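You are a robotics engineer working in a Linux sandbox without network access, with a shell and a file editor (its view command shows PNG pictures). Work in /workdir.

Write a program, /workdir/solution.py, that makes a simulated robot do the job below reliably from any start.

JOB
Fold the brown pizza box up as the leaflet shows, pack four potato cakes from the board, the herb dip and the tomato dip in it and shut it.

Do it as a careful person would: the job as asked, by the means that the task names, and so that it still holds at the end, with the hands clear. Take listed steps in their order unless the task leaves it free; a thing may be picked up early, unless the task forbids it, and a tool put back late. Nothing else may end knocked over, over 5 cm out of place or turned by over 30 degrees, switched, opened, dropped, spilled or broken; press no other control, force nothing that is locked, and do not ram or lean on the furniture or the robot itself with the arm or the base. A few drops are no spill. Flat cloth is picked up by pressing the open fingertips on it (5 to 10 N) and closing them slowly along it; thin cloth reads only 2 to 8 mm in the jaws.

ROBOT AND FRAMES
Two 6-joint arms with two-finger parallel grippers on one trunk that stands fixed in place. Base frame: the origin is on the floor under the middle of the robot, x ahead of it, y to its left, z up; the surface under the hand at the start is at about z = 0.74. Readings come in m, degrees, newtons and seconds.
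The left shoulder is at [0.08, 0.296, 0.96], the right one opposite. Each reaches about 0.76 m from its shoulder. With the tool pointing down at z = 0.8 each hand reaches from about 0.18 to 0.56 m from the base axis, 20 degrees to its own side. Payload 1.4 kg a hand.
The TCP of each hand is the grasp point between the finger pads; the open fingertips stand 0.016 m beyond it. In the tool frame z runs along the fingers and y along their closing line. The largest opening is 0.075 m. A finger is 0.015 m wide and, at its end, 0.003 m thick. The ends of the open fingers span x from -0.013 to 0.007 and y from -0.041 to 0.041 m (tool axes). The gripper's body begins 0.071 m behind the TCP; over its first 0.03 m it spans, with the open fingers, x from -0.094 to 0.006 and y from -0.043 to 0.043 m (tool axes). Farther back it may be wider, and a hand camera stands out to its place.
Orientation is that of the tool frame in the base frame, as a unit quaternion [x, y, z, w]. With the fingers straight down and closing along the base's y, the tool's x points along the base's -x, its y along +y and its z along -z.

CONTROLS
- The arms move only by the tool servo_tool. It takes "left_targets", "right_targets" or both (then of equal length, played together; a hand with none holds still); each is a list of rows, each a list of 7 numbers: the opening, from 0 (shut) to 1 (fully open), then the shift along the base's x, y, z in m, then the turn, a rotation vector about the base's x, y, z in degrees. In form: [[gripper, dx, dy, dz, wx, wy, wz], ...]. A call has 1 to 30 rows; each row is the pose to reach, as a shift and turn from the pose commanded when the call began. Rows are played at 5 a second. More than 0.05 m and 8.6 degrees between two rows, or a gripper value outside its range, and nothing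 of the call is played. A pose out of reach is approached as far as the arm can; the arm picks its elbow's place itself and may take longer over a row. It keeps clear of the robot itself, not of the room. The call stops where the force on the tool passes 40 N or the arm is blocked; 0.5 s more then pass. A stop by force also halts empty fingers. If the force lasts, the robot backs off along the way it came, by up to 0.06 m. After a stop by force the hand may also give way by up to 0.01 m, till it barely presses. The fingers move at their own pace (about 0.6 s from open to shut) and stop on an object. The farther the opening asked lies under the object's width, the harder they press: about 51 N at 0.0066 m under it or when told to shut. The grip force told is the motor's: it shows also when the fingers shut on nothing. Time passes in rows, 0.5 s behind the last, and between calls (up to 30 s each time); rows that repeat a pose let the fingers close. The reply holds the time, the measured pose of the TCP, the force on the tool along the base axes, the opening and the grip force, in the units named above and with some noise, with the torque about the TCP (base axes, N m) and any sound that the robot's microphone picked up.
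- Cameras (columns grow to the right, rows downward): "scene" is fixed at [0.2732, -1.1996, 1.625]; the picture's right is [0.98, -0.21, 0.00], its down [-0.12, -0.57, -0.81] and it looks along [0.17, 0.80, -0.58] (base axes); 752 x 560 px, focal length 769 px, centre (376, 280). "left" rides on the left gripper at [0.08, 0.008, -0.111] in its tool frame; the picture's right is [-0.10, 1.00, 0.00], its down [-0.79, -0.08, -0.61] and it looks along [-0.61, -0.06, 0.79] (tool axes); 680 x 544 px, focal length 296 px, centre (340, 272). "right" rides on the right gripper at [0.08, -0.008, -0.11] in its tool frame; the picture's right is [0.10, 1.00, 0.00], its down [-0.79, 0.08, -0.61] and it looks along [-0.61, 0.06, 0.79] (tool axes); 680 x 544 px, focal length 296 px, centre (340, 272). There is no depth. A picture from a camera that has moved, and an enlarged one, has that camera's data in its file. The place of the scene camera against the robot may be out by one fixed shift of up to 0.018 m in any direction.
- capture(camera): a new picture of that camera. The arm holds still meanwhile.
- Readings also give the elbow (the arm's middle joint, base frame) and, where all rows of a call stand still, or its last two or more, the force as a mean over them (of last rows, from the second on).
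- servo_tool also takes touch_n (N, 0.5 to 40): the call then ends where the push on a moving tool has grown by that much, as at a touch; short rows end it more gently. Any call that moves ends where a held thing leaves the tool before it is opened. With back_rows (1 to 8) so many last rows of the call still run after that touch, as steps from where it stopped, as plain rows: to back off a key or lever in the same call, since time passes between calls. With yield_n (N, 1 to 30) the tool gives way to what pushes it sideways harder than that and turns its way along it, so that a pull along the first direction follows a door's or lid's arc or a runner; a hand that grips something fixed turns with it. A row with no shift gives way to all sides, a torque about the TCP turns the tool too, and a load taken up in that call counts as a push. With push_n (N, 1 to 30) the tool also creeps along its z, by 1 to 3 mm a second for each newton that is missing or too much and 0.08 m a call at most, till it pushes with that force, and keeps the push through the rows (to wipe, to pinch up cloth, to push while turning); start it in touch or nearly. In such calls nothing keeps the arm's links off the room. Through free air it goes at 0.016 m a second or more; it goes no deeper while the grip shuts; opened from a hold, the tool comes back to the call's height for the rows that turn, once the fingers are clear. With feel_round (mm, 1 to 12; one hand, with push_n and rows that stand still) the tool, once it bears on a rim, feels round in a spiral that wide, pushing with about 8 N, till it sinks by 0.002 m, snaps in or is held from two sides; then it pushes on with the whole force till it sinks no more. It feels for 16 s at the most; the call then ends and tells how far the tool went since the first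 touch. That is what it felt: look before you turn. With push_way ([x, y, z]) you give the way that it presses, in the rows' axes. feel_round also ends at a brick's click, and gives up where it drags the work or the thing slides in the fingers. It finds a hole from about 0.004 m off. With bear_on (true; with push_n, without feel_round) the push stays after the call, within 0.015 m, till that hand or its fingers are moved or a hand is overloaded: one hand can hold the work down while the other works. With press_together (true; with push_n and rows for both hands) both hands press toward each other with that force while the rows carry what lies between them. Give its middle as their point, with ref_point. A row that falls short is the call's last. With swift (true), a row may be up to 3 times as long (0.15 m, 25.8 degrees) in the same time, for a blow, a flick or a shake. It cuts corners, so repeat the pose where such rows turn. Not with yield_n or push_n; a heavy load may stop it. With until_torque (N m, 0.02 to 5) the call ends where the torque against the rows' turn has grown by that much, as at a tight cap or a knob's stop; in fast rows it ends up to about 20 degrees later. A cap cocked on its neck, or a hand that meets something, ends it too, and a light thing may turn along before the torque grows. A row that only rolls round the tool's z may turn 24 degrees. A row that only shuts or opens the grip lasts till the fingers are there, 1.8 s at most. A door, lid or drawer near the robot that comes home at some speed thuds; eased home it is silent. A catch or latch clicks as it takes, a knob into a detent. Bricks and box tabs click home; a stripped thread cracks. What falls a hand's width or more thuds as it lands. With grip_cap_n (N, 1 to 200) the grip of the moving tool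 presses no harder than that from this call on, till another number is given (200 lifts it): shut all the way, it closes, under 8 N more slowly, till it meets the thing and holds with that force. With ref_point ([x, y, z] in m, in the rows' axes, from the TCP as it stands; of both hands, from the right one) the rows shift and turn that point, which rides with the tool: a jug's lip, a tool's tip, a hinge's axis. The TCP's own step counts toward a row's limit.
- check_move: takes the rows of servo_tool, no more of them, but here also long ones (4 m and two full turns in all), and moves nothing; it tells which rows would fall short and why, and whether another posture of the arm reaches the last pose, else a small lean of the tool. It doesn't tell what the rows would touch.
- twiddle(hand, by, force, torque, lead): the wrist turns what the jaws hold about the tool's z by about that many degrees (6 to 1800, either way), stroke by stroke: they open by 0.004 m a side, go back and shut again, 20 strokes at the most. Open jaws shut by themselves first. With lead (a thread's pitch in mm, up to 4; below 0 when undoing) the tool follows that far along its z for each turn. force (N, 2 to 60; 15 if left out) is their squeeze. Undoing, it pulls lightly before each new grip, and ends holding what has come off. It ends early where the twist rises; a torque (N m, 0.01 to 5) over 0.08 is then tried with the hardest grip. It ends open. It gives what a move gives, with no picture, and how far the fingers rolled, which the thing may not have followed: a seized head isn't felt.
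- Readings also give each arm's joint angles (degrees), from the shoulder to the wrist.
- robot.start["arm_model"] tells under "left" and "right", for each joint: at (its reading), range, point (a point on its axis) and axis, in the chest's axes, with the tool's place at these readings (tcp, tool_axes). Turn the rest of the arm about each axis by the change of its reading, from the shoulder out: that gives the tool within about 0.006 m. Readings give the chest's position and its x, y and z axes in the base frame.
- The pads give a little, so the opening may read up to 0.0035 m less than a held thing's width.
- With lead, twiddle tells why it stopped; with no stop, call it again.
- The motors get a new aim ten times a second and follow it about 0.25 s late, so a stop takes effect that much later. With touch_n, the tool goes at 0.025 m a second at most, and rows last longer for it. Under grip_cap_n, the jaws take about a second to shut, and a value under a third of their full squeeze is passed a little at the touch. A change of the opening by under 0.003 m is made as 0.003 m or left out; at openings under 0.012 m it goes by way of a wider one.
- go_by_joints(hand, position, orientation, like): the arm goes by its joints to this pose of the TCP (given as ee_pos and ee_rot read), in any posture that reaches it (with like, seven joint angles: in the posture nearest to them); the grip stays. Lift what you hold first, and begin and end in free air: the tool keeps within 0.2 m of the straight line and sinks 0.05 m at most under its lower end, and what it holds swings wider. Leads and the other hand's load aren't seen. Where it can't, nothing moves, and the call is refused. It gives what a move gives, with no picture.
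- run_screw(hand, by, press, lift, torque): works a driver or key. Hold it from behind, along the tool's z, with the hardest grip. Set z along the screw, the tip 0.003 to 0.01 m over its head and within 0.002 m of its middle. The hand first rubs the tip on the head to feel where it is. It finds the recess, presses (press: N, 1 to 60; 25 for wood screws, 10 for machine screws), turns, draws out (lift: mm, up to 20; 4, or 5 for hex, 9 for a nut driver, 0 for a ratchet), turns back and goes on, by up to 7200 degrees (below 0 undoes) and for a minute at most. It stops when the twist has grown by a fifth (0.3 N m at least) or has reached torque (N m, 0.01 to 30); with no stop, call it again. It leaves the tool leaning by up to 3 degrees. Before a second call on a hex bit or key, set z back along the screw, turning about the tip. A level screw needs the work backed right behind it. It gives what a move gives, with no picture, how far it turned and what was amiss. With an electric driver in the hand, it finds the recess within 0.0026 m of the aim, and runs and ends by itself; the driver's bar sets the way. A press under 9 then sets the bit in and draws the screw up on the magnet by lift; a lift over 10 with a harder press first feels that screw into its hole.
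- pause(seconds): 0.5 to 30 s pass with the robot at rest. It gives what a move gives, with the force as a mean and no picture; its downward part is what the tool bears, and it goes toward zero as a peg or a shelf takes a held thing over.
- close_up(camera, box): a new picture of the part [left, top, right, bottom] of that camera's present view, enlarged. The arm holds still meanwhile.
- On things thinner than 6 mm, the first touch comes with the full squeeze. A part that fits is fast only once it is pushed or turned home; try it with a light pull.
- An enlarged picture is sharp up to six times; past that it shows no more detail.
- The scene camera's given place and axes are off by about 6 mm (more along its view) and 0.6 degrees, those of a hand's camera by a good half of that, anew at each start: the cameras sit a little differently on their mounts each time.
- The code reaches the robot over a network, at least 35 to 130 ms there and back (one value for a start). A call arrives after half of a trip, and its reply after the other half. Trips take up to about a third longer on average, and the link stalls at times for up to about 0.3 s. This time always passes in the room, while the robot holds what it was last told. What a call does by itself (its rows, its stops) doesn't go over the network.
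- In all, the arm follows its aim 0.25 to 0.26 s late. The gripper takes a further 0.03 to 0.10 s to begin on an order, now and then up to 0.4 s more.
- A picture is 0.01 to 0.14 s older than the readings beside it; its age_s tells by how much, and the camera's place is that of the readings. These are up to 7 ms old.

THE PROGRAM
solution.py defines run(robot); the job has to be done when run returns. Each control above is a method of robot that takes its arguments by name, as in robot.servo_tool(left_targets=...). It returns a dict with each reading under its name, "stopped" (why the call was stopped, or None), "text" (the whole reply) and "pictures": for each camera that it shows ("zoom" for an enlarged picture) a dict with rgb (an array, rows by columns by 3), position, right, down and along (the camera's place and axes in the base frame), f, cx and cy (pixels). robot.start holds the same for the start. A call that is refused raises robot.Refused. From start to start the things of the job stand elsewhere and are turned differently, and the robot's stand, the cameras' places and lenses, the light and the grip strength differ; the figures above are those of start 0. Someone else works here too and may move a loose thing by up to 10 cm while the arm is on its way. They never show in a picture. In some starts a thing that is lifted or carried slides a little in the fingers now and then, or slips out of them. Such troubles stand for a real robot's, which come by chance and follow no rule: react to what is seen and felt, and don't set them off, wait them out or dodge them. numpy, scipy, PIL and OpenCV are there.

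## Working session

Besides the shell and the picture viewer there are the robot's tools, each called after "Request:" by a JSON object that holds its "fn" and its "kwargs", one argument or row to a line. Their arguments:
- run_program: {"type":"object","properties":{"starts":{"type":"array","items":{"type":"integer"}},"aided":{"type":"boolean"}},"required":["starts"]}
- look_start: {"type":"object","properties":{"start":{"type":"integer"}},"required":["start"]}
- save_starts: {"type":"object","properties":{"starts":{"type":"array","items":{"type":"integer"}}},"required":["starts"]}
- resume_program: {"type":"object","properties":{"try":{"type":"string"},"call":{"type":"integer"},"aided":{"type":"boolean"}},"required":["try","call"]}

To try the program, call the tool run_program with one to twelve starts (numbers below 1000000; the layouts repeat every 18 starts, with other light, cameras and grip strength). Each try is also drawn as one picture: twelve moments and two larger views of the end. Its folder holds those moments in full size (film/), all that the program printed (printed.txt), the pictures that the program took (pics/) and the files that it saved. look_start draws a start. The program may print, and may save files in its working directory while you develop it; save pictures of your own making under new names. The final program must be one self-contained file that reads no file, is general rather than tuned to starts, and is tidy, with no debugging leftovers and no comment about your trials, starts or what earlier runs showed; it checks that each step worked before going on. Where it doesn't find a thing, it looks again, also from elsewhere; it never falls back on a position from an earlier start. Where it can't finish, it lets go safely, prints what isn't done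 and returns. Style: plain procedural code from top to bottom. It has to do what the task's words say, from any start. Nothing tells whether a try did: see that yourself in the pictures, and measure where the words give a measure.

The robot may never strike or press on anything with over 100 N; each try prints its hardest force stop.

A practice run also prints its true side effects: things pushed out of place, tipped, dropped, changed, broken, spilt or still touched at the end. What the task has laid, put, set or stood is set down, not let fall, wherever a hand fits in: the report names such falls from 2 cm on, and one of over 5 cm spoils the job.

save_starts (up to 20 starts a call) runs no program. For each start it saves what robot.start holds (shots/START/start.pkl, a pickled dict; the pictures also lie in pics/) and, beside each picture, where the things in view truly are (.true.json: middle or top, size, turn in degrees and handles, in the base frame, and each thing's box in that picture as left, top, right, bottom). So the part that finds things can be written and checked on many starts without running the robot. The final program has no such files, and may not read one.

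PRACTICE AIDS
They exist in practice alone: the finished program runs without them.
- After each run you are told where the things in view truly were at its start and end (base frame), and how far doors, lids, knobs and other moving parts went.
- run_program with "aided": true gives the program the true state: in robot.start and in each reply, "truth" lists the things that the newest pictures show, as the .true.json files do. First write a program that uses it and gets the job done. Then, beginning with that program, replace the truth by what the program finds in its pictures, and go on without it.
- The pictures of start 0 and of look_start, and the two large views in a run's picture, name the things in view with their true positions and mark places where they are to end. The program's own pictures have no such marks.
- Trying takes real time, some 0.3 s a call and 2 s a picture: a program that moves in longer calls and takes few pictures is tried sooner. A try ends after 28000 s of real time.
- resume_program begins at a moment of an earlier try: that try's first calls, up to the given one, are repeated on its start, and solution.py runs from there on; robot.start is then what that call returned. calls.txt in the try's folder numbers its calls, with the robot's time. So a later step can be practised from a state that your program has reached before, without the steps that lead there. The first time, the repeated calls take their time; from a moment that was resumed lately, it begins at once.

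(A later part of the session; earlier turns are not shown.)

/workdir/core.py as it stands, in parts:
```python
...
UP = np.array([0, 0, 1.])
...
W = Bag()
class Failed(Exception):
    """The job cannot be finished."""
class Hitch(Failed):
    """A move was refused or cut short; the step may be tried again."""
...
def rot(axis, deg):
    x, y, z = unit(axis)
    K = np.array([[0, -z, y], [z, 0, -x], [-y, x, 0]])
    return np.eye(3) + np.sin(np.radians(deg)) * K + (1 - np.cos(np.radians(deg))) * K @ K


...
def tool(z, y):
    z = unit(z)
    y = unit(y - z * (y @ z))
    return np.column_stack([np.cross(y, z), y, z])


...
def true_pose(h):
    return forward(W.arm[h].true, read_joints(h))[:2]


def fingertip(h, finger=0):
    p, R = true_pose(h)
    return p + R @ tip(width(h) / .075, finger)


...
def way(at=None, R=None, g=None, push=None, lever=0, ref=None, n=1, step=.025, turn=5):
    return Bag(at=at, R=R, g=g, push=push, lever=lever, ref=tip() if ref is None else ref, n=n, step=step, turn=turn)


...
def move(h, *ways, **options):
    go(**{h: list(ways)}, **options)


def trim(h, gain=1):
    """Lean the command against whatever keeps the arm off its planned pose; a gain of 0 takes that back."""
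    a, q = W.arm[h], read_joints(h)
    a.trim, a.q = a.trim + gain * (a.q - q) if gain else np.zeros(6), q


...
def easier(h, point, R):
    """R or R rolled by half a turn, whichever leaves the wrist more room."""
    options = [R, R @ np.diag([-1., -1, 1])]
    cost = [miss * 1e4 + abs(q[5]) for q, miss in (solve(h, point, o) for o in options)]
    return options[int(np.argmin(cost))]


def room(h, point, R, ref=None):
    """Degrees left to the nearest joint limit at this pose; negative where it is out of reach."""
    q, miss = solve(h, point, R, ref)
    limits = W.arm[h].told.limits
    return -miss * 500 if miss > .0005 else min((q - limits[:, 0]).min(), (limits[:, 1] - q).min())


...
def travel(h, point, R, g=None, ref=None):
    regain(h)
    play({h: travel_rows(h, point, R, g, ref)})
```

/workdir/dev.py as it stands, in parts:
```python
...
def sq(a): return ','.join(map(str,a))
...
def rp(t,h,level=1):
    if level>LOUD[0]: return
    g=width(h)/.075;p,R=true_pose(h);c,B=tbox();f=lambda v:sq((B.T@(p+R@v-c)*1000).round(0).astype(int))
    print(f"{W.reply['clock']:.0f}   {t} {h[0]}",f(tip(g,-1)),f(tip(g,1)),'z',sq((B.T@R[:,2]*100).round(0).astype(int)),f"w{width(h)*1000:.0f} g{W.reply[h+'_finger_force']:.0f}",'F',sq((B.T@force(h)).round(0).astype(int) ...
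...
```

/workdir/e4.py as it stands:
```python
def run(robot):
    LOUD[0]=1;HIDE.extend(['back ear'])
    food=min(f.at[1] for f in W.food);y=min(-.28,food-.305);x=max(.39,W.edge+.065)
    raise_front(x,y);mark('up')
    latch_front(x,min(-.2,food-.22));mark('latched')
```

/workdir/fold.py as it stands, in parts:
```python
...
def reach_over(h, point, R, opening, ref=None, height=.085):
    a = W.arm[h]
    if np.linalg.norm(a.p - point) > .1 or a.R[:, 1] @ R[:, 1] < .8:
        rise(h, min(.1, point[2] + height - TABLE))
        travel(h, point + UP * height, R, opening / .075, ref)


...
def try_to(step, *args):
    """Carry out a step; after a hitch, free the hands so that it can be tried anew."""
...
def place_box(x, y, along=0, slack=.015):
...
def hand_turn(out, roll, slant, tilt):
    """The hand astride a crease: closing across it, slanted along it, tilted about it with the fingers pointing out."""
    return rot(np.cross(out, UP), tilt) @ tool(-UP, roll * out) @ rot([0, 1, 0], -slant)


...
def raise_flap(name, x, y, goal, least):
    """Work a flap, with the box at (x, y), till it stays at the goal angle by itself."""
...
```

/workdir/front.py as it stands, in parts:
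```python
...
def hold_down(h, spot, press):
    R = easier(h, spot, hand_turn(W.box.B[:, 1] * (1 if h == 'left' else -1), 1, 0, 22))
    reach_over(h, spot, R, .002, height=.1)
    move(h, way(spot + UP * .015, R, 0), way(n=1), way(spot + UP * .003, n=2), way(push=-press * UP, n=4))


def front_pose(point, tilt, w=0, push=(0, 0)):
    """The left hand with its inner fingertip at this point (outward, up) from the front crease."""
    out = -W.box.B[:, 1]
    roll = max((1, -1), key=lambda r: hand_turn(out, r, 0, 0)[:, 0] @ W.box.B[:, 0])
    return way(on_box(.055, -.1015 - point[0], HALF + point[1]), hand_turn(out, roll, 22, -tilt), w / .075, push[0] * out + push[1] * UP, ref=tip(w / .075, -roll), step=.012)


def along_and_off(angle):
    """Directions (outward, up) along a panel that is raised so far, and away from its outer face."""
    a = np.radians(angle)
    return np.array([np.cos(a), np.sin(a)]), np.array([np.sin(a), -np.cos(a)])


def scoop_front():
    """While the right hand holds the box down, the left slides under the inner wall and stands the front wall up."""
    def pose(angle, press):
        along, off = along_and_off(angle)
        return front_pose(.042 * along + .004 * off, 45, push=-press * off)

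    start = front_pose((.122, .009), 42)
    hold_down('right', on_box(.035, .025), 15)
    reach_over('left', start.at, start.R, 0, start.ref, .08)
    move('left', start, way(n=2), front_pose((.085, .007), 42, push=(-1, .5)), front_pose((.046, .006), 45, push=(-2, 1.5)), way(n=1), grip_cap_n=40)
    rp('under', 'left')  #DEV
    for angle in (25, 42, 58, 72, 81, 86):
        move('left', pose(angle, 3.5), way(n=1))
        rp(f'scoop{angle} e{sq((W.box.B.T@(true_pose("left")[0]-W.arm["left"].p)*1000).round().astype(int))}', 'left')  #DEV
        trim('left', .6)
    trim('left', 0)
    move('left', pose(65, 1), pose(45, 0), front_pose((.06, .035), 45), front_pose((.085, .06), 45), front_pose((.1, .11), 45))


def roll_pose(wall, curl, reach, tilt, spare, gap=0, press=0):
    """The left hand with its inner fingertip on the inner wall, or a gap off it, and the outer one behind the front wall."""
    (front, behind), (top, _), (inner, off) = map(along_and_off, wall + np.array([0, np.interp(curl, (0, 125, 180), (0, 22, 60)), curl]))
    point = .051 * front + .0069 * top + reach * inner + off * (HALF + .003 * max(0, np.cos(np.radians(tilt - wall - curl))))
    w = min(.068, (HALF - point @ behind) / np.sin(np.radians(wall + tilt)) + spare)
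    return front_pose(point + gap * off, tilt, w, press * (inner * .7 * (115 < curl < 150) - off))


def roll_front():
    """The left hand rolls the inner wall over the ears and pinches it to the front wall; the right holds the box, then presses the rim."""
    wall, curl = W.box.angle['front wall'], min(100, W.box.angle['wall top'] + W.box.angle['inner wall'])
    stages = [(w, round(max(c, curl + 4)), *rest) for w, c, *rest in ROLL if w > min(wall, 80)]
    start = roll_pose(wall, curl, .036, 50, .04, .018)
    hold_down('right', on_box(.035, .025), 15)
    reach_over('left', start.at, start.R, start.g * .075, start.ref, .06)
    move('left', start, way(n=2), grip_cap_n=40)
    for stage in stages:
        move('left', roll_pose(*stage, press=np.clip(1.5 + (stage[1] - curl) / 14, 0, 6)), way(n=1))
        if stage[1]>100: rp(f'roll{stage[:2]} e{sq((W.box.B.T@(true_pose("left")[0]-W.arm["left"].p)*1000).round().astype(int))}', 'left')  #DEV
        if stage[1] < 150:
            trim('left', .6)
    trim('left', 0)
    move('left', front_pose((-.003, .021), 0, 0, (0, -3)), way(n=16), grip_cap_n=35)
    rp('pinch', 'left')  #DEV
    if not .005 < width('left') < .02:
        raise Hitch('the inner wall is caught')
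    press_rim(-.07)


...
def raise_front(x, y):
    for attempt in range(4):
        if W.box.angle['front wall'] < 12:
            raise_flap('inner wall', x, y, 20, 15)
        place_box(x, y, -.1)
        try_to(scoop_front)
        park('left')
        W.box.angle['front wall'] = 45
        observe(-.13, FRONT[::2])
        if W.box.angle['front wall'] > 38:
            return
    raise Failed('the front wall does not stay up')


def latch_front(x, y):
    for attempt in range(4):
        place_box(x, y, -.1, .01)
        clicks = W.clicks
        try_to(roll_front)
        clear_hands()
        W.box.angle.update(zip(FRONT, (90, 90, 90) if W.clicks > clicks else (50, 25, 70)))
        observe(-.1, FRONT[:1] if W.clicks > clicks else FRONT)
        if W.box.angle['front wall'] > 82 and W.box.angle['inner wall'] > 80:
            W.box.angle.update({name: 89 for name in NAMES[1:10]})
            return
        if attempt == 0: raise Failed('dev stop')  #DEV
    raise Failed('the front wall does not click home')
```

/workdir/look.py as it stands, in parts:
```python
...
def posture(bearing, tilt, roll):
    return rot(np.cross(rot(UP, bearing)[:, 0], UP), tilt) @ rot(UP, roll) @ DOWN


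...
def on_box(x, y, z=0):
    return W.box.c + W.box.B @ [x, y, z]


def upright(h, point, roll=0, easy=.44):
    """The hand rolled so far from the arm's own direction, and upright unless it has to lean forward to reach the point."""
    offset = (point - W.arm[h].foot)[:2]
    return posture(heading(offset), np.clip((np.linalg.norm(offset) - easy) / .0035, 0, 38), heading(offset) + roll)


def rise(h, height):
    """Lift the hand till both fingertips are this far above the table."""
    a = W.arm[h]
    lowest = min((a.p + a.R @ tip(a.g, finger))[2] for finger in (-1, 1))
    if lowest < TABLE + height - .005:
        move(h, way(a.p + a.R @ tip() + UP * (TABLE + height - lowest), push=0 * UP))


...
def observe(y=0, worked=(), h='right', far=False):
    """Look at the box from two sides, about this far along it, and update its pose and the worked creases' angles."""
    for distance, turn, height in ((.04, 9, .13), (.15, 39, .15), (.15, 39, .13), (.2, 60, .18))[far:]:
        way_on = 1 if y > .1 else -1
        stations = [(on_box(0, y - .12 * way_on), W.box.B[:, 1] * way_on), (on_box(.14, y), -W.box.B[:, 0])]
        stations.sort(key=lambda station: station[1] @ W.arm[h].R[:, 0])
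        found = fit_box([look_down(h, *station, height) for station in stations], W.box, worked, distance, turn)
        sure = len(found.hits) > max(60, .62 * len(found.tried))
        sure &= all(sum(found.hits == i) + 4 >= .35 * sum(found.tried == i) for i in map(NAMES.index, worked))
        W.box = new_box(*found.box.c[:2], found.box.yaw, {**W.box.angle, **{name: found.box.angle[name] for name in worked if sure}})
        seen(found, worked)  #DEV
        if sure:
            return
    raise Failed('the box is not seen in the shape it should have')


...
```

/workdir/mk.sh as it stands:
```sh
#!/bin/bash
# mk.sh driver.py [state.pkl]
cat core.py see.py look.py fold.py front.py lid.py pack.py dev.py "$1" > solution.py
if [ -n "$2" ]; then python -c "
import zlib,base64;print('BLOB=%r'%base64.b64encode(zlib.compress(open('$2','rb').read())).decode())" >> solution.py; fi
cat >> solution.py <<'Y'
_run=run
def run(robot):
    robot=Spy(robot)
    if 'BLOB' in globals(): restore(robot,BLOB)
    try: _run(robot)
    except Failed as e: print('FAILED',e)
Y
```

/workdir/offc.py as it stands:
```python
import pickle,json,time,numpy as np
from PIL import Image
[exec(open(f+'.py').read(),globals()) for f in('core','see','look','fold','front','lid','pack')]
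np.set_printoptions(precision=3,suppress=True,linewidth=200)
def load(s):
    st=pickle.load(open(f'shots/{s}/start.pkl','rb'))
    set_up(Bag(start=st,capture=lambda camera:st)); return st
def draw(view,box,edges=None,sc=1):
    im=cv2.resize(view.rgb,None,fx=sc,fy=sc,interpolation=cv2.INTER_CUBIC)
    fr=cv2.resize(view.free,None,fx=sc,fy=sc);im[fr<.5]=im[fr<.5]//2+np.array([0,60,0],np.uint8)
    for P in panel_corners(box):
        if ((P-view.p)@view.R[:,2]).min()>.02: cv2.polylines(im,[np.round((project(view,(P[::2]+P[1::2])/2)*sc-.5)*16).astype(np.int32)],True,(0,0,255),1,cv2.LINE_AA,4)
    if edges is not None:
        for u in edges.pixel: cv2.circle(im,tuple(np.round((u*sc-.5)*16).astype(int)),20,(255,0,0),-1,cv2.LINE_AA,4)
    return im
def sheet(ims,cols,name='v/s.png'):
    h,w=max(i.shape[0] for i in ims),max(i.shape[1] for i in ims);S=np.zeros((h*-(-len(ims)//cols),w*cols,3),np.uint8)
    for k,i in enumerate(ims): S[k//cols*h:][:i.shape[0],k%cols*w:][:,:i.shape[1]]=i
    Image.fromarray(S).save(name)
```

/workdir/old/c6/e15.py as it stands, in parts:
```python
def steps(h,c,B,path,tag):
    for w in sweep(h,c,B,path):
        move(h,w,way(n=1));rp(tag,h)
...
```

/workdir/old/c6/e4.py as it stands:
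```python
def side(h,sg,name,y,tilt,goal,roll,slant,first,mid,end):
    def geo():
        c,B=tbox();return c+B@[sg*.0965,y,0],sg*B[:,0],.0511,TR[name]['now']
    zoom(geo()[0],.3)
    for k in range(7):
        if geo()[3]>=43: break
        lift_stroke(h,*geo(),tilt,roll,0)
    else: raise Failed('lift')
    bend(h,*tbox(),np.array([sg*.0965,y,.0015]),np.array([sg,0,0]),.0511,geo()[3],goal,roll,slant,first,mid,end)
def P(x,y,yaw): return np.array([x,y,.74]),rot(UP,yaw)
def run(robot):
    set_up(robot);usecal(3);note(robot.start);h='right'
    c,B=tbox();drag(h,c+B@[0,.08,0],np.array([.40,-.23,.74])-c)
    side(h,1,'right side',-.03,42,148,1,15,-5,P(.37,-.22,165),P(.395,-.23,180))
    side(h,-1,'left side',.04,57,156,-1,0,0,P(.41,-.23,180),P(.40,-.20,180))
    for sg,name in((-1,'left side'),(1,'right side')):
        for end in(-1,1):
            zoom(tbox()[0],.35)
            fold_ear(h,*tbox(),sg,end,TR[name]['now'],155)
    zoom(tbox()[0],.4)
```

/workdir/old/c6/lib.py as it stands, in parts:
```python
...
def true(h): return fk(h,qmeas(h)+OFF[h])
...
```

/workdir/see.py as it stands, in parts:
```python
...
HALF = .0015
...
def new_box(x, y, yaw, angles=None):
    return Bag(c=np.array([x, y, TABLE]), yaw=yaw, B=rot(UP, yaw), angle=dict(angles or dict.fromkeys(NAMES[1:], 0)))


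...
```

Request:
{"fn": "resume_program", "kwargs": {
  "try": "082_start0",
  "call": 811,
  "aided": true
}}

```text
start 0: the program ran to its end; ended at 1200 s after 59 calls; force stops 0; side effects: none; picture: runs/085_start0/film.png
truly, at the start (base frame, m): brown pizza box middle [0.413, -0.176, 0.741], turned -142.0 degrees; potato cake middle [0.521, 0.133, 0.758], turned -109.0 degrees; brown pizza box inside top [0.414, -0.177, 0.743], turned -142.0 degrees; potato cake middle [0.547, 0.215, 0.758], turned -39.0 degrees; potato cake middle [0.464, 0.244, 0.758], turned 101.0 degrees; potato cake middle [0.439, 0.162, 0.758], turned 31.0 degrees; herb dip middle [0.353, 0.19, 0.761], turned 71.0 degrees; tomato dip middle [0.381, 0.272, 0.761], turned 71.0 degrees; brown pizza box front wall middle [0.335, -0.076, 0.741], turned to -0.0 degrees (shut 90.0, open 0.0); brown pizza box wall top middle [0.317, -0.053, 0.741], turned to -0.0 degrees (shut 90.0, open 0.0); brown pizza box inner wall middle [0.299, -0.031, 0.741], turned to 0.0 degrees (shut 90.0, open 0.0); brown pizza box right front ear middle [0.239, -0.151, 0.741], turned to -0.0 degrees (shut 90.0, open 0.0); board middle [0.45, 0.202, 0.744], turned 71.0 degrees; brown pizza box right side middle [0.317, -0.251, 0.741], turned to 0.0 degrees (shut 90.0, open 0.0); brown pizza box left front ear middle [0.43, 0.0, 0.741], turned to -0.0 degrees (shut 90.0, open 0.0); brown pizza box left side middle [0.509, -0.1, 0.741], turned to 0.0 degrees (shut 90.0, open 0.0)
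truly, at the end (base frame, m): brown pizza box middle [0.388, -0.204, 0.741], turned -179.0 degrees; potato cake middle [0.521, 0.133, 0.758], turned -109.0 degrees; brown pizza box inside top [0.388, -0.206, 0.743], turned -179.0 degrees; potato cake middle [0.547, 0.215, 0.758], turned -39.0 degrees; potato cake middle [0.464, 0.244, 0.758], turned 101.0 degrees; potato cake middle [0.439, 0.162, 0.758], turned 31.0 degrees; herb dip middle [0.353, 0.19, 0.761], turned 71.0 degrees; tomato dip middle [0.381, 0.272, 0.761], turned 71.0 degrees; brown pizza box wall top middle [0.386, -0.106, 0.793], turned to 79.9 degrees (shut 90.0, open 0.0); brown pizza box right front ear middle [0.318, -0.107, 0.768], turned to 89.6 degrees (shut 90.0, open 0.0); brown pizza box inner wall middle [0.386, -0.11, 0.769], turned to 99.1 degrees (shut 90.0, open 0.0); brown pizza box front wall middle [0.386, -0.103, 0.767], turned to 89.5 degrees (shut 90.0, open 0.0); brown pizza box right side middle [0.291, -0.206, 0.767], turned to 88.9 degrees (shut 90.0, open 0.0); brown pizza box left side middle [0.485, -0.203, 0.767], turned to 88.9 degrees (shut 90.0, open 0.0); brown pizza box right back ear middle [0.321, -0.304, 0.768], turned to 88.6 degrees (shut 90.0, open 0.0); brown pizza box left back ear middle [0.458, -0.303, 0.768], turned to 86.3 degrees (shut 90.0, open 0.0)
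truly, parts that move: brown pizza box front wall turns from 90 (shut) to 0 (open) degrees: -0 at the start, -0 to 90.7 on the way, 89.5 at the end; brown pizza box wall top turns from 90 (shut) to 0 (open) degrees: -0 at the start, -0 to 81.4 on the way, 79.9 at the end; brown pizza box inner wall turns from 90 (shut) to 0 (open) degrees: 0 at the start, 0 to 125.1 on the way, 99.1 at the end; brown pizza box right front ear turns from 90 (shut) to 0 (open) degrees: -0 at the start, -0 to 92.3 on the way, 89.6 at the end; brown pizza box right side turns from 90 (shut) to 0 (open) degrees: 0 at the start, 0 to 88.9 on the way, 88.9 at the end; brown pizza box left front ear turns from 90 (shut) to 0 (open) degrees: -0 at the start, -0 to 90 on the way, 89.6 at the end; brown pizza box left side turns from 90 (shut) to 0 (open) degrees: 0 at the start, 0 to 88.9 on the way, 88.9 at the end; brown pizza box left back ear turns from 90 (shut) to 0 (open) degrees: 86.3 at the start, 86.3 to 86.3 on the way, 86.3 at the end
1162   roll(86, 108) e0,-2,-2 l 54,-75,51 54,-112,38 z -38,31,-87 w40 g2 F 0,-1,5 fw=88 iw=88 rfe=89 rs=82 wt=20
1163   roll(87, 120) e0,3,-1 l 53,-68,44 53,-107,35 z -37,21,-91 w40 g1 F 1,-4,5 fw=91 iw=98 rfe=92 rs=82 wt=18
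1164   roll(88, 132) e0,0,6 l 54,-69,41 53,-109,37 z -37,10,-92 w40 g1 F 2,-4,9 fw=91 iw=101 rfe=92 rs=82 wt=18
1165   roll(89, 146) e-1,0,11 l 53,-74,38 53,-107,36 z -37,4,-93 w33 g6 F 3,-3,11 fw=89 iw=107 rfe=90 rs=83 wt=20
1166   roll(90, 160) e-2,-1,15 l 52,-81,36 52,-108,36 z -38,0,-93 w27 g30 F 3,-1,12 fw=89 iw=112 lfe=90 rfe=90 rs=84 wt=21
1171   pinch l 53,-89,37 53,-103,37 z -39,1,-92 w13 g28 F 1,-2,13 fw=90 iw=125 lfe=90 rfe=90 rs=87 wt=35
1184 EXTRA ['heard: click, click']
1184   press24 r -66,-93,50 -66,-93,50 z 1,-24,-97 w0 g40 F 1,1,24 fw=90 iw=99 lfe=90 ls=89 rfe=90 rs=89 wt=81
1184   press24 l 53,-94,31 53,-103,31 z -39,0,-92 w9 g12 F 1,-4,11 fw=90 iw=99 lfe=90 ls=89 rfe=90 rs=89 wt=81
1200 see870 @388,-200,181 d2,4,-0.1 345/360 fw=92 | fw=90 iw=99 lfe=90 ls=89 rfe=90 rs=89 wt=80
MARK latched 870 1200
```

```bash
cd /workdir
python - <<'E'
s=open('front.py').read()
a=s.index('def scoop_front');b=s.index('def roll_pose')
s=s[:a]+s[b:]
a=s.index('def roll_front')
s=s[:a]+'''def scoop_front():
    """While the right hand holds the box down, the left lifts the front wall by the inner wall, then gets under it and stands it up."""
    def pose(angle, press):
        along, off = along_and_off(angle)
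        return front_pose(.04 * along + .004 * off, 45, push=-press * off)

    start, curl = front_pose((.122, .01), 42), W.box.angle['wall top'] + W.box.angle['inner wall']
    hold_down('right', on_box(.035, .025), 15)
    reach_over('left', start.at, start.R, 0, start.ref, .08)
    move('left', start, way(n=2), front_pose((.09, .012), 42, push=(-1, .5)), grip_cap_n=40)
    if W.box.angle['front wall'] < 15:
        for wall in (12, 25, 38, 50):
            move('left', roll_pose(wall, max(48, curl + 18), .025, 45, -.1, press=3.5), way(n=1))
            rp(f'lift{wall} e{sq((W.box.B.T@(true_pose("left")[0]-W.arm["left"].p)*1000).round().astype(int))}', 'left')  #DEV
            trim('left', .6)
        trim('left', 0)
        move('left', roll_pose(25, curl, .03, 45, -.1), front_pose((.1, .03), 42), front_pose((.085, .006), 42))
    move('left', front_pose((.065, .005), 43, push=(-.5, 0)), way(n=1), front_pose((.04, .006), 45, push=(-1, 0)), way(n=1))
    rp('under', 'left')  #DEV
    if (fingertip('left') - on_box(0, -.1015)) @ W.box.B[:, 1] < -.049:
        raise Hitch('the fingers did not get under the front wall')
    for angle in (25, 42, 58, 72, 81, 86):
        move('left', pose(angle, 4), way(n=1))
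        rp(f'scoop{angle} e{sq((W.box.B.T@(true_pose("left")[0]-W.arm["left"].p)*1000).round().astype(int))}', 'left')  #DEV
        trim('left', .6)
    trim('left', 0)
    move('left', pose(65, 1), pose(45, 0), front_pose((.06, .03), 45), front_pose((.085, .05), 45), front_pose((.11, .11), 45))


'''+s[a:]
s=s.replace("w = min(.068, (HALF - point @ behind) / np.sin(np.radians(wall + tilt)) + spare)","w = np.clip((HALF - point @ behind) / np.sin(np.radians(wall + tilt)) + spare, 0, .068)")
s=s.replace("        if attempt == 0: raise Failed('dev stop')  #DEV\n","")
s=s.replace('''        if W.box.angle['front wall'] < 12:
            raise_flap('inner wall', x, y, 20, 15)
''','')
open('front.py','w').write(s)
E
./mk.sh e4.py runs/080_start0/st696.pkl
```

```text
(no output)
```

Request:
{"fn": "resume_program", "kwargs": {
  "try": "080_start0",
  "call": 696,
  "aided": true
}}

```text
start 0: the program ran to its end; ended at 1174 s after 167 calls; force stops 0; side effects: none; picture: runs/086_start0/film.png
truly, at the start (base frame, m): brown pizza box middle [0.413, -0.176, 0.741], turned -142.0 degrees; potato cake middle [0.521, 0.133, 0.758], turned -109.0 degrees; brown pizza box inside top [0.414, -0.177, 0.743], turned -142.0 degrees; potato cake middle [0.547, 0.215, 0.758], turned -39.0 degrees; potato cake middle [0.464, 0.244, 0.758], turned 101.0 degrees; potato cake middle [0.439, 0.162, 0.758], turned 31.0 degrees; herb dip middle [0.353, 0.19, 0.761], turned 71.0 degrees; tomato dip middle [0.381, 0.272, 0.761], turned 71.0 degrees; brown pizza box front wall middle [0.335, -0.076, 0.741], turned to -0.0 degrees (shut 90.0, open 0.0); brown pizza box wall top middle [0.317, -0.053, 0.741], turned to -0.0 degrees (shut 90.0, open 0.0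); brown pizza box inner wall middle [0.299, -0.031, 0.741], turned to 0.0 degrees (shut 90.0, open 0.0); brown pizza box right front ear middle [0.239, -0.151, 0.741], turned to -0.0 degrees (shut 90.0, open 0.0); board middle [0.45, 0.202, 0.744], turned 71.0 degrees; brown pizza box right side middle [0.317, -0.251, 0.741], turned to 0.0 degrees (shut 90.0, open 0.0); brown pizza box left front ear middle [0.43, 0.0, 0.741], turned to -0.0 degrees (shut 90.0, open 0.0); brown pizza box left side middle [0.509, -0.1, 0.741], turned to 0.0 degrees (shut 90.0, open 0.0)
truly, at the end (base frame, m): brown pizza box middle [0.387, -0.204, 0.742], turned -179.0 degrees; potato cake middle [0.521, 0.133, 0.758], turned -109.0 degrees; brown pizza box inside top [0.387, -0.206, 0.743], turned -179.0 degrees; potato cake middle [0.547, 0.215, 0.758], turned -39.0 degrees; potato cake middle [0.464, 0.244, 0.758], turned 101.0 degrees; potato cake middle [0.439, 0.162, 0.758], turned 31.0 degrees; herb dip middle [0.353, 0.19, 0.761], turned 71.0 degrees; tomato dip middle [0.381, 0.272, 0.761], turned 71.0 degrees; brown pizza box wall top middle [0.385, -0.105, 0.793], turned to 78.1 degrees (shut 90.0, open 0.0); brown pizza box right front ear middle [0.317, -0.107, 0.768], turned to 89.6 degrees (shut 90.0, open 0.0); brown pizza box inner wall middle [0.385, -0.109, 0.769], turned to 100.9 degrees (shut 90.0, open 0.0); brown pizza box front wall middle [0.385, -0.102, 0.767], turned to 89.6 degrees (shut 90.0, open 0.0); brown pizza box right side middle [0.29, -0.205, 0.767], turned to 88.8 degrees (shut 90.0, open 0.0); brown pizza box left front ear middle [0.453, -0.104, 0.768], turned to 89.6 degrees (shut 90.0, open 0.0); brown pizza box left side middle [0.484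, -0.202, 0.767], turned to 88.8 degrees (shut 90.0, open 0.0); brown pizza box right back ear middle [0.32, -0.303, 0.768], turned to 89.3 degrees (shut 90.0, open 0.0)
truly, parts that move: brown pizza box front wall turns from 90 (shut) to 0 (open) degrees: -0 at the start, -0 to 90.6 on the way, 89.6 at the end; brown pizza box wall top turns from 90 (shut) to 0 (open) degrees: -0 at the start, -0 to 79.6 on the way, 78.1 at the end; brown pizza box inner wall turns from 90 (shut) to 0 (open) degrees: 0 at the start, 0 to 124.5 on the way, 100.9 at the end; brown pizza box right front ear turns from 90 (shut) to 0 (open) degrees: -0 at the start, -0 to 90.6 on the way, 89.6 at the end; brown pizza box right side turns from 90 (shut) to 0 (open) degrees: 0 at the start, 0 to 90 on the way, 88.8 at the end; brown pizza box left front ear turns from 90 (shut) to 0 (open) degrees: -0 at the start, -0 to 90 on the way, 89.6 at the end; brown pizza box left side turns from 90 (shut) to 0 (open) degrees: 0 at the start, 0 to 88.8 on the way, 88.8 at the end; brown pizza box right back ear turns from 90 (shut) to 0 (open) degrees: 89.6 at the start, 89.3 to 89.6 on the way, 89.3 at the end
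l 50,-126,33 50,-126,33 z -38,66,-64 w0 g39 F 0,-7,-4 fw=56 iw=33 rfe=89 rs=82 wt=8
1039   scoop72 e-2,-4,-4 l 51,-123,34 51,-123,34 z -38,64,-66 w0 g39 F -1,-5,-5 fw=61 iw=33 rfe=89 rs=82 wt=8
1040   scoop81 e-1,-4,-4 l 53,-117,36 53,-117,36 z -38,64,-67 w0 g40 F -1,-7,-3 fw=70 iw=33 rfe=89 rs=82 wt=8
1041   scoop86 e2,-1,-1 l 56,-110,40 56,-110,40 z -38,65,-66 w0 g39 F 1,-9,-2 fw=83 iw=33 rfe=89 rs=82 wt=8
1058 see757 @388,-282,181 d1,-1,0.0 238/282 fw=38 iw=43 | fw=39 iw=33 lfe=86 ls=81 rfe=89 rs=82 wt=8
1075   under l 51,-136,15 51,-136,15 z -38,68,-63 w0 g39 F 1,-5,3 fw=39 iw=33 rfe=89 rs=82 wt=8
1076   scoop25 e-4,13,19 l 50,-124,34 50,-124,34 z -39,70,-60 w0 g40 F 1,-3,-5 fw=60 iw=33 rfe=89 rs=82 wt=8
1077   scoop42 e-4,7,9 l 50,-125,35 50,-125,35 z -39,68,-62 w0 g40 F 0,-2,-5 fw=60 iw=33 rfe=89 rs=82 wt=8
1078   scoop58 e-3,3,3 l 50,-122,37 50,-122,37 z -39,66,-64 w0 g40 F 0,-4,-4 fw=65 iw=33 rfe=89 rs=82 wt=8
1079   scoop72 e-2,-2,-1 l 52,-119,37 52,-119,37 z -38,65,-66 w0 g40 F 0,-5,-4 fw=68 iw=33 rfe=89 rs=82 wt=8
1080   scoop81 e-1,-5,-3 l 53,-116,37 53,-116,37 z -38,64,-67 w0 g39 F 0,-7,0 fw=73 iw=33 rfe=89 rs=82 wt=8
1081   scoop86 e0,-3,-5 l 54,-111,36 54,-111,36 z -38,64,-67 w0 g39 F 1,-9,3 fw=82 iw=33 rfe=89 rs=82 wt=8
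1097 see791 @388,-282,182 d1,-2,0.1 242/280 fw=39 iw=43 | fw=41 iw=33 lfe=86 ls=81 rfe=89 rs=82 wt=8
MARK up 791 1097
1116 see805 @385,-200,181 d1,1,-0.2 254/307 | fw=41 iw=33 lfe=86 ls=81 rfe=89 rs=82 wt=8
1137   roll(86, 108) e0,-3,0 l 53,-76,53 53,-114,40 z -37,31,-88 w40 g2 F 1,-2,7 fw=85 iw=87 rfe=89 rs=82 wt=20
1139   roll(87, 120) e1,4,-4 l 55,-68,41 55,-107,32 z -38,21,-90 w40 g1 F 1,-5,5 fw=90 iw=101 rfe=91 rs=82 wt=18
1140   roll(88, 132) e1,1,4 l 55,-70,38 55,-109,34 z -37,10,-93 w40 g1 F 1,-4,7 fw=90 iw=104 rfe=90 rs=83 wt=18
1141   roll(89, 146) e0,0,9 l 53,-74,36 53,-107,34 z -37,4,-93 w33 g6 F 2,-3,10 fw=89 iw=109 rfe=90 rs=83 wt=20
1142   roll(90, 160) e-1,0,13 l 52,-81,34 52,-108,34 z -38,1,-93 w27 g29 F 3,-3,9 fw=89 iw=114 rfe=90 rs=84 wt=23
1146   pinch l 52,-92,34 52,-104,34 z -39,0,-92 w12 g28 F 1,0,11 fw=90 iw=124 rfe=90 rs=87 wt=43
1159 EXTRA ['heard: click, click']
1159   press24 r -66,-93,50 -66,-93,50 z 1,-24,-97 w0 g39 F 1,1,24 fw=90 iw=101 lfe=90 ls=89 rfe=90 rs=89 wt=80
1159   press24 l 52,-96,30 52,-105,30 z -39,0,-92 w9 g12 F 1,0,10 fw=90 iw=101 lfe=90 ls=89 rfe=90 rs=89 wt=80
1174 see863 @387,-200,181 d2,5,-0.3 339/360 fw=92 | fw=90 iw=101 lfe=90 ls=89 rfe=90 rs=89 wt=78
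MARK latched 863 1174
```

```bash
cd /workdir && sed -i "s/for angle in (25, 42, 58, 72, 81, 86):/for angle in (30, 50, 68, 80, 87, 87):/; s/if W.box.angle\['front wall'\] > 38:/if W.box.angle['front wall'] > 33:/" front.py && cat > lid.py <<'E'


# ---------------------------------------------------------------- the lid

LID = ['back wall', 'lid']


def pull_lid():
    """Pinch the lid's near wing and draw the lid up, far enough for its end to stay off the table."""
    def pose(wall, lid, **k):
        a, t = np.radians([wall, wall + lid])
        point = on_box(.092, .1015 + .0535 * np.cos(a) + .075 * np.cos(t) - .02 * np.sin(t), HALF + .0535 * np.sin(a) + .075 * np.sin(t) + .02 * np.cos(t))
        return way(point, rot(across, (wall + lid) * .65 - 15) @ R, **k)

    h, across = 'right', W.box.B[:, 0]
    R = easier(h, on_box(.092, .23, .02), tool(-UP, across))
    start = pose(*(W.box.angle[name] for name in LID))
    reach_over(h, start.at, start.R, .04, height=.08)
    move(h, way(start.at + UP * .04, start.R, .5), start, way(n=1), way(g=0, n=6), grip_cap_n=30)
    rp('pinch', h)  #DEV
    move(h, *[pose(a, min(a * .5, 8 + a * .22), push=rot(across, a) @ UP * np.interp(a, (0, 17, 60), (0, 2, 3.5))) for a in np.linspace(W.box.angle['back wall'], 42, 10)], way(n=3))
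    rp('pulled', h)  #DEV
    move(h, *[pose(a, a * .2, push=0 * UP) for a in np.linspace(42, 21, 4)], way(g=.5, n=3), way(pose(21, 0).at + UP * .12))


def behind_lid(y, z, tilt, ahead=0, down=0):
    """The right hand's shut fingertips at this place of the box's middle plane, pointing to its front and pushing ahead and down."""
    back = W.box.B[:, 1]
    roll = max((1, -1), key=lambda r: hand_turn(-back, r, 0, 0)[:, 0] @ W.box.B[:, 0])
    return way(on_box(0, y, z), rot(back, 25) @ hand_turn(-back, roll, 0, tilt), 0, -ahead * back - down * UP, step=.012)


def sweep(*path):
    move('right', *[behind_lid(*stage) for stage in path], way(n=1))
    rp('sweep', 'right')  #DEV


def lift_lid():
    """While the left hand holds the box down, the right gets under the lid and creases the back wall upright."""
    hold_down('left', on_box(0, 0), 10)
    if W.box.angle['back wall'] < 20:
        pull_lid()
    start = behind_lid(.42, .16, 20)
    rise('right', .22)
    travel('right', start.at + UP * .04, start.R, 0)
    sweep((.42, .05, 35), (.38, .02, 50), (.32, .025, 55))
    sweep((.27, .09, 55, 1), (.17, .09, 55, 2), (.12, .09, 55, 3), (.1, .09, 55, 3))
    sweep((.2, .1, 55), (.34, .1, 45))
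    move('left', way(push=0 * UP, n=3), way(on_box(0, -.03, .11)))


def raise_lid(x, y):
    for attempt in range(3):
        if W.box.angle['back wall'] < 20:
            place_box(x, y, .1, .008)
        try_to(lift_lid)
        W.box.angle.update(zip(LID, (50, 10)))
        observe(0, LID, 'left')
        if W.box.angle['back wall'] > 35:
            return
    raise Failed('the back wall does not stay up')
E
python - <<'E'
s=open('look.py').read()
s=s.replace("way_on = 1 if y > .1 else -1","way_on = 1 if y > .1 or h == 'left' else -1")
open('look.py','w').write(s)
E
cat > t15.py <<'E'
exec(open('offc.py').read());load(0)
for x,y in((.4,-.085),(.35,-.085),(.33,-.155),(.36,-.155),(.4,-.155)):
    W.box=new_box(x,y,181)
    P=[(.42,.2,20),(.42,.05,35),(.38,.02,50),(.32,.025,55),(.27,.09,55),(.1,.09,55),(.068,.105,50),(0,.102,30),(-.02,.056,25)]
    print(x,y,[round(room('right',w.at,w.R)) for w in (behind_lid(*p) for p in P)],behind_lid(.1,.1,0).R[:,2].round(2))
for sl in(20,24,28,32,36,40):
    print(sl,[round(room('left',W.arm['left'].foot*[1,1,0]+rot(UP,-55)[:,0]*r+UP*.75,posture(-55,sl,-55))) for r in np.arange(.54,.69,.015)])
import glob
N={}
for s in range(18):
    for f in glob.glob(f'shots/{s}/pics/*scene.true.json'):
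        j=json.load(open(f));j=j if isinstance(j,list) else j.get('things') or j.get('truth')
        print(s,[(t['name'][:14],*np.round(t.get('centre',t.get('top',[0,0]))[:2],2).tolist()) for t in j if not any(k in t['name'] for k in('pizza','potato cake','herb dip','tomato dip','board'))],sum('cake' in t['name'] for t in j),end=';')
E
python t15.py
```

```text
0.4 -0.085 [16, 23, 8, 15, 19, 31, 38, 51, 51] [ 0.42  0.01 -0.91]
0.35 -0.085 [17, 25, 12, 18, 20, 30, 38, 40, 40] [ 0.42  0.01 -0.91]
0.33 -0.155 [6, 9, -17, 1, 4, 30, 34, 32, 29] [ 0.42  0.01 -0.91]
0.36 -0.155 [5, 7, -35, -4, 3, 30, 34, 39, 36] [ 0.42  0.01 -0.91]
0.4 -0.155 [1, 1, -35, -21, 0, 29, 34, 48, 45] [ 0.42  0.01 -0.91]
20 [50, 45, 35, -2, -11, -18, -26, -33, -40, -48]
24 [59, 55, 50, 38, -1, -9, -17, -24, -32, -39]
28 [64, 60, 56, 52, 41, 20, -8, -15, -25, -30]
32 [66, 63, 60, 56, 52, 43, 26, -7, -16, -23]
36 [68, 66, 63, 59, 56, 52, 44, 29, -8, -16]
40 [70, 68, 65, 62, 59, 55, 51, -210, -215, -5]
0 [] 4;1 [] 4;2 [] 4;3 [] 4;4 [] 4;5 [] 4;6 [] 4;7 [] 4;8 [] 4;9 [] 4;10 [] 4;11 [] 4;12 [] 4;13 [] 4;14 [] 4;15 [] 4;16 [] 4;17 [] 4;
```

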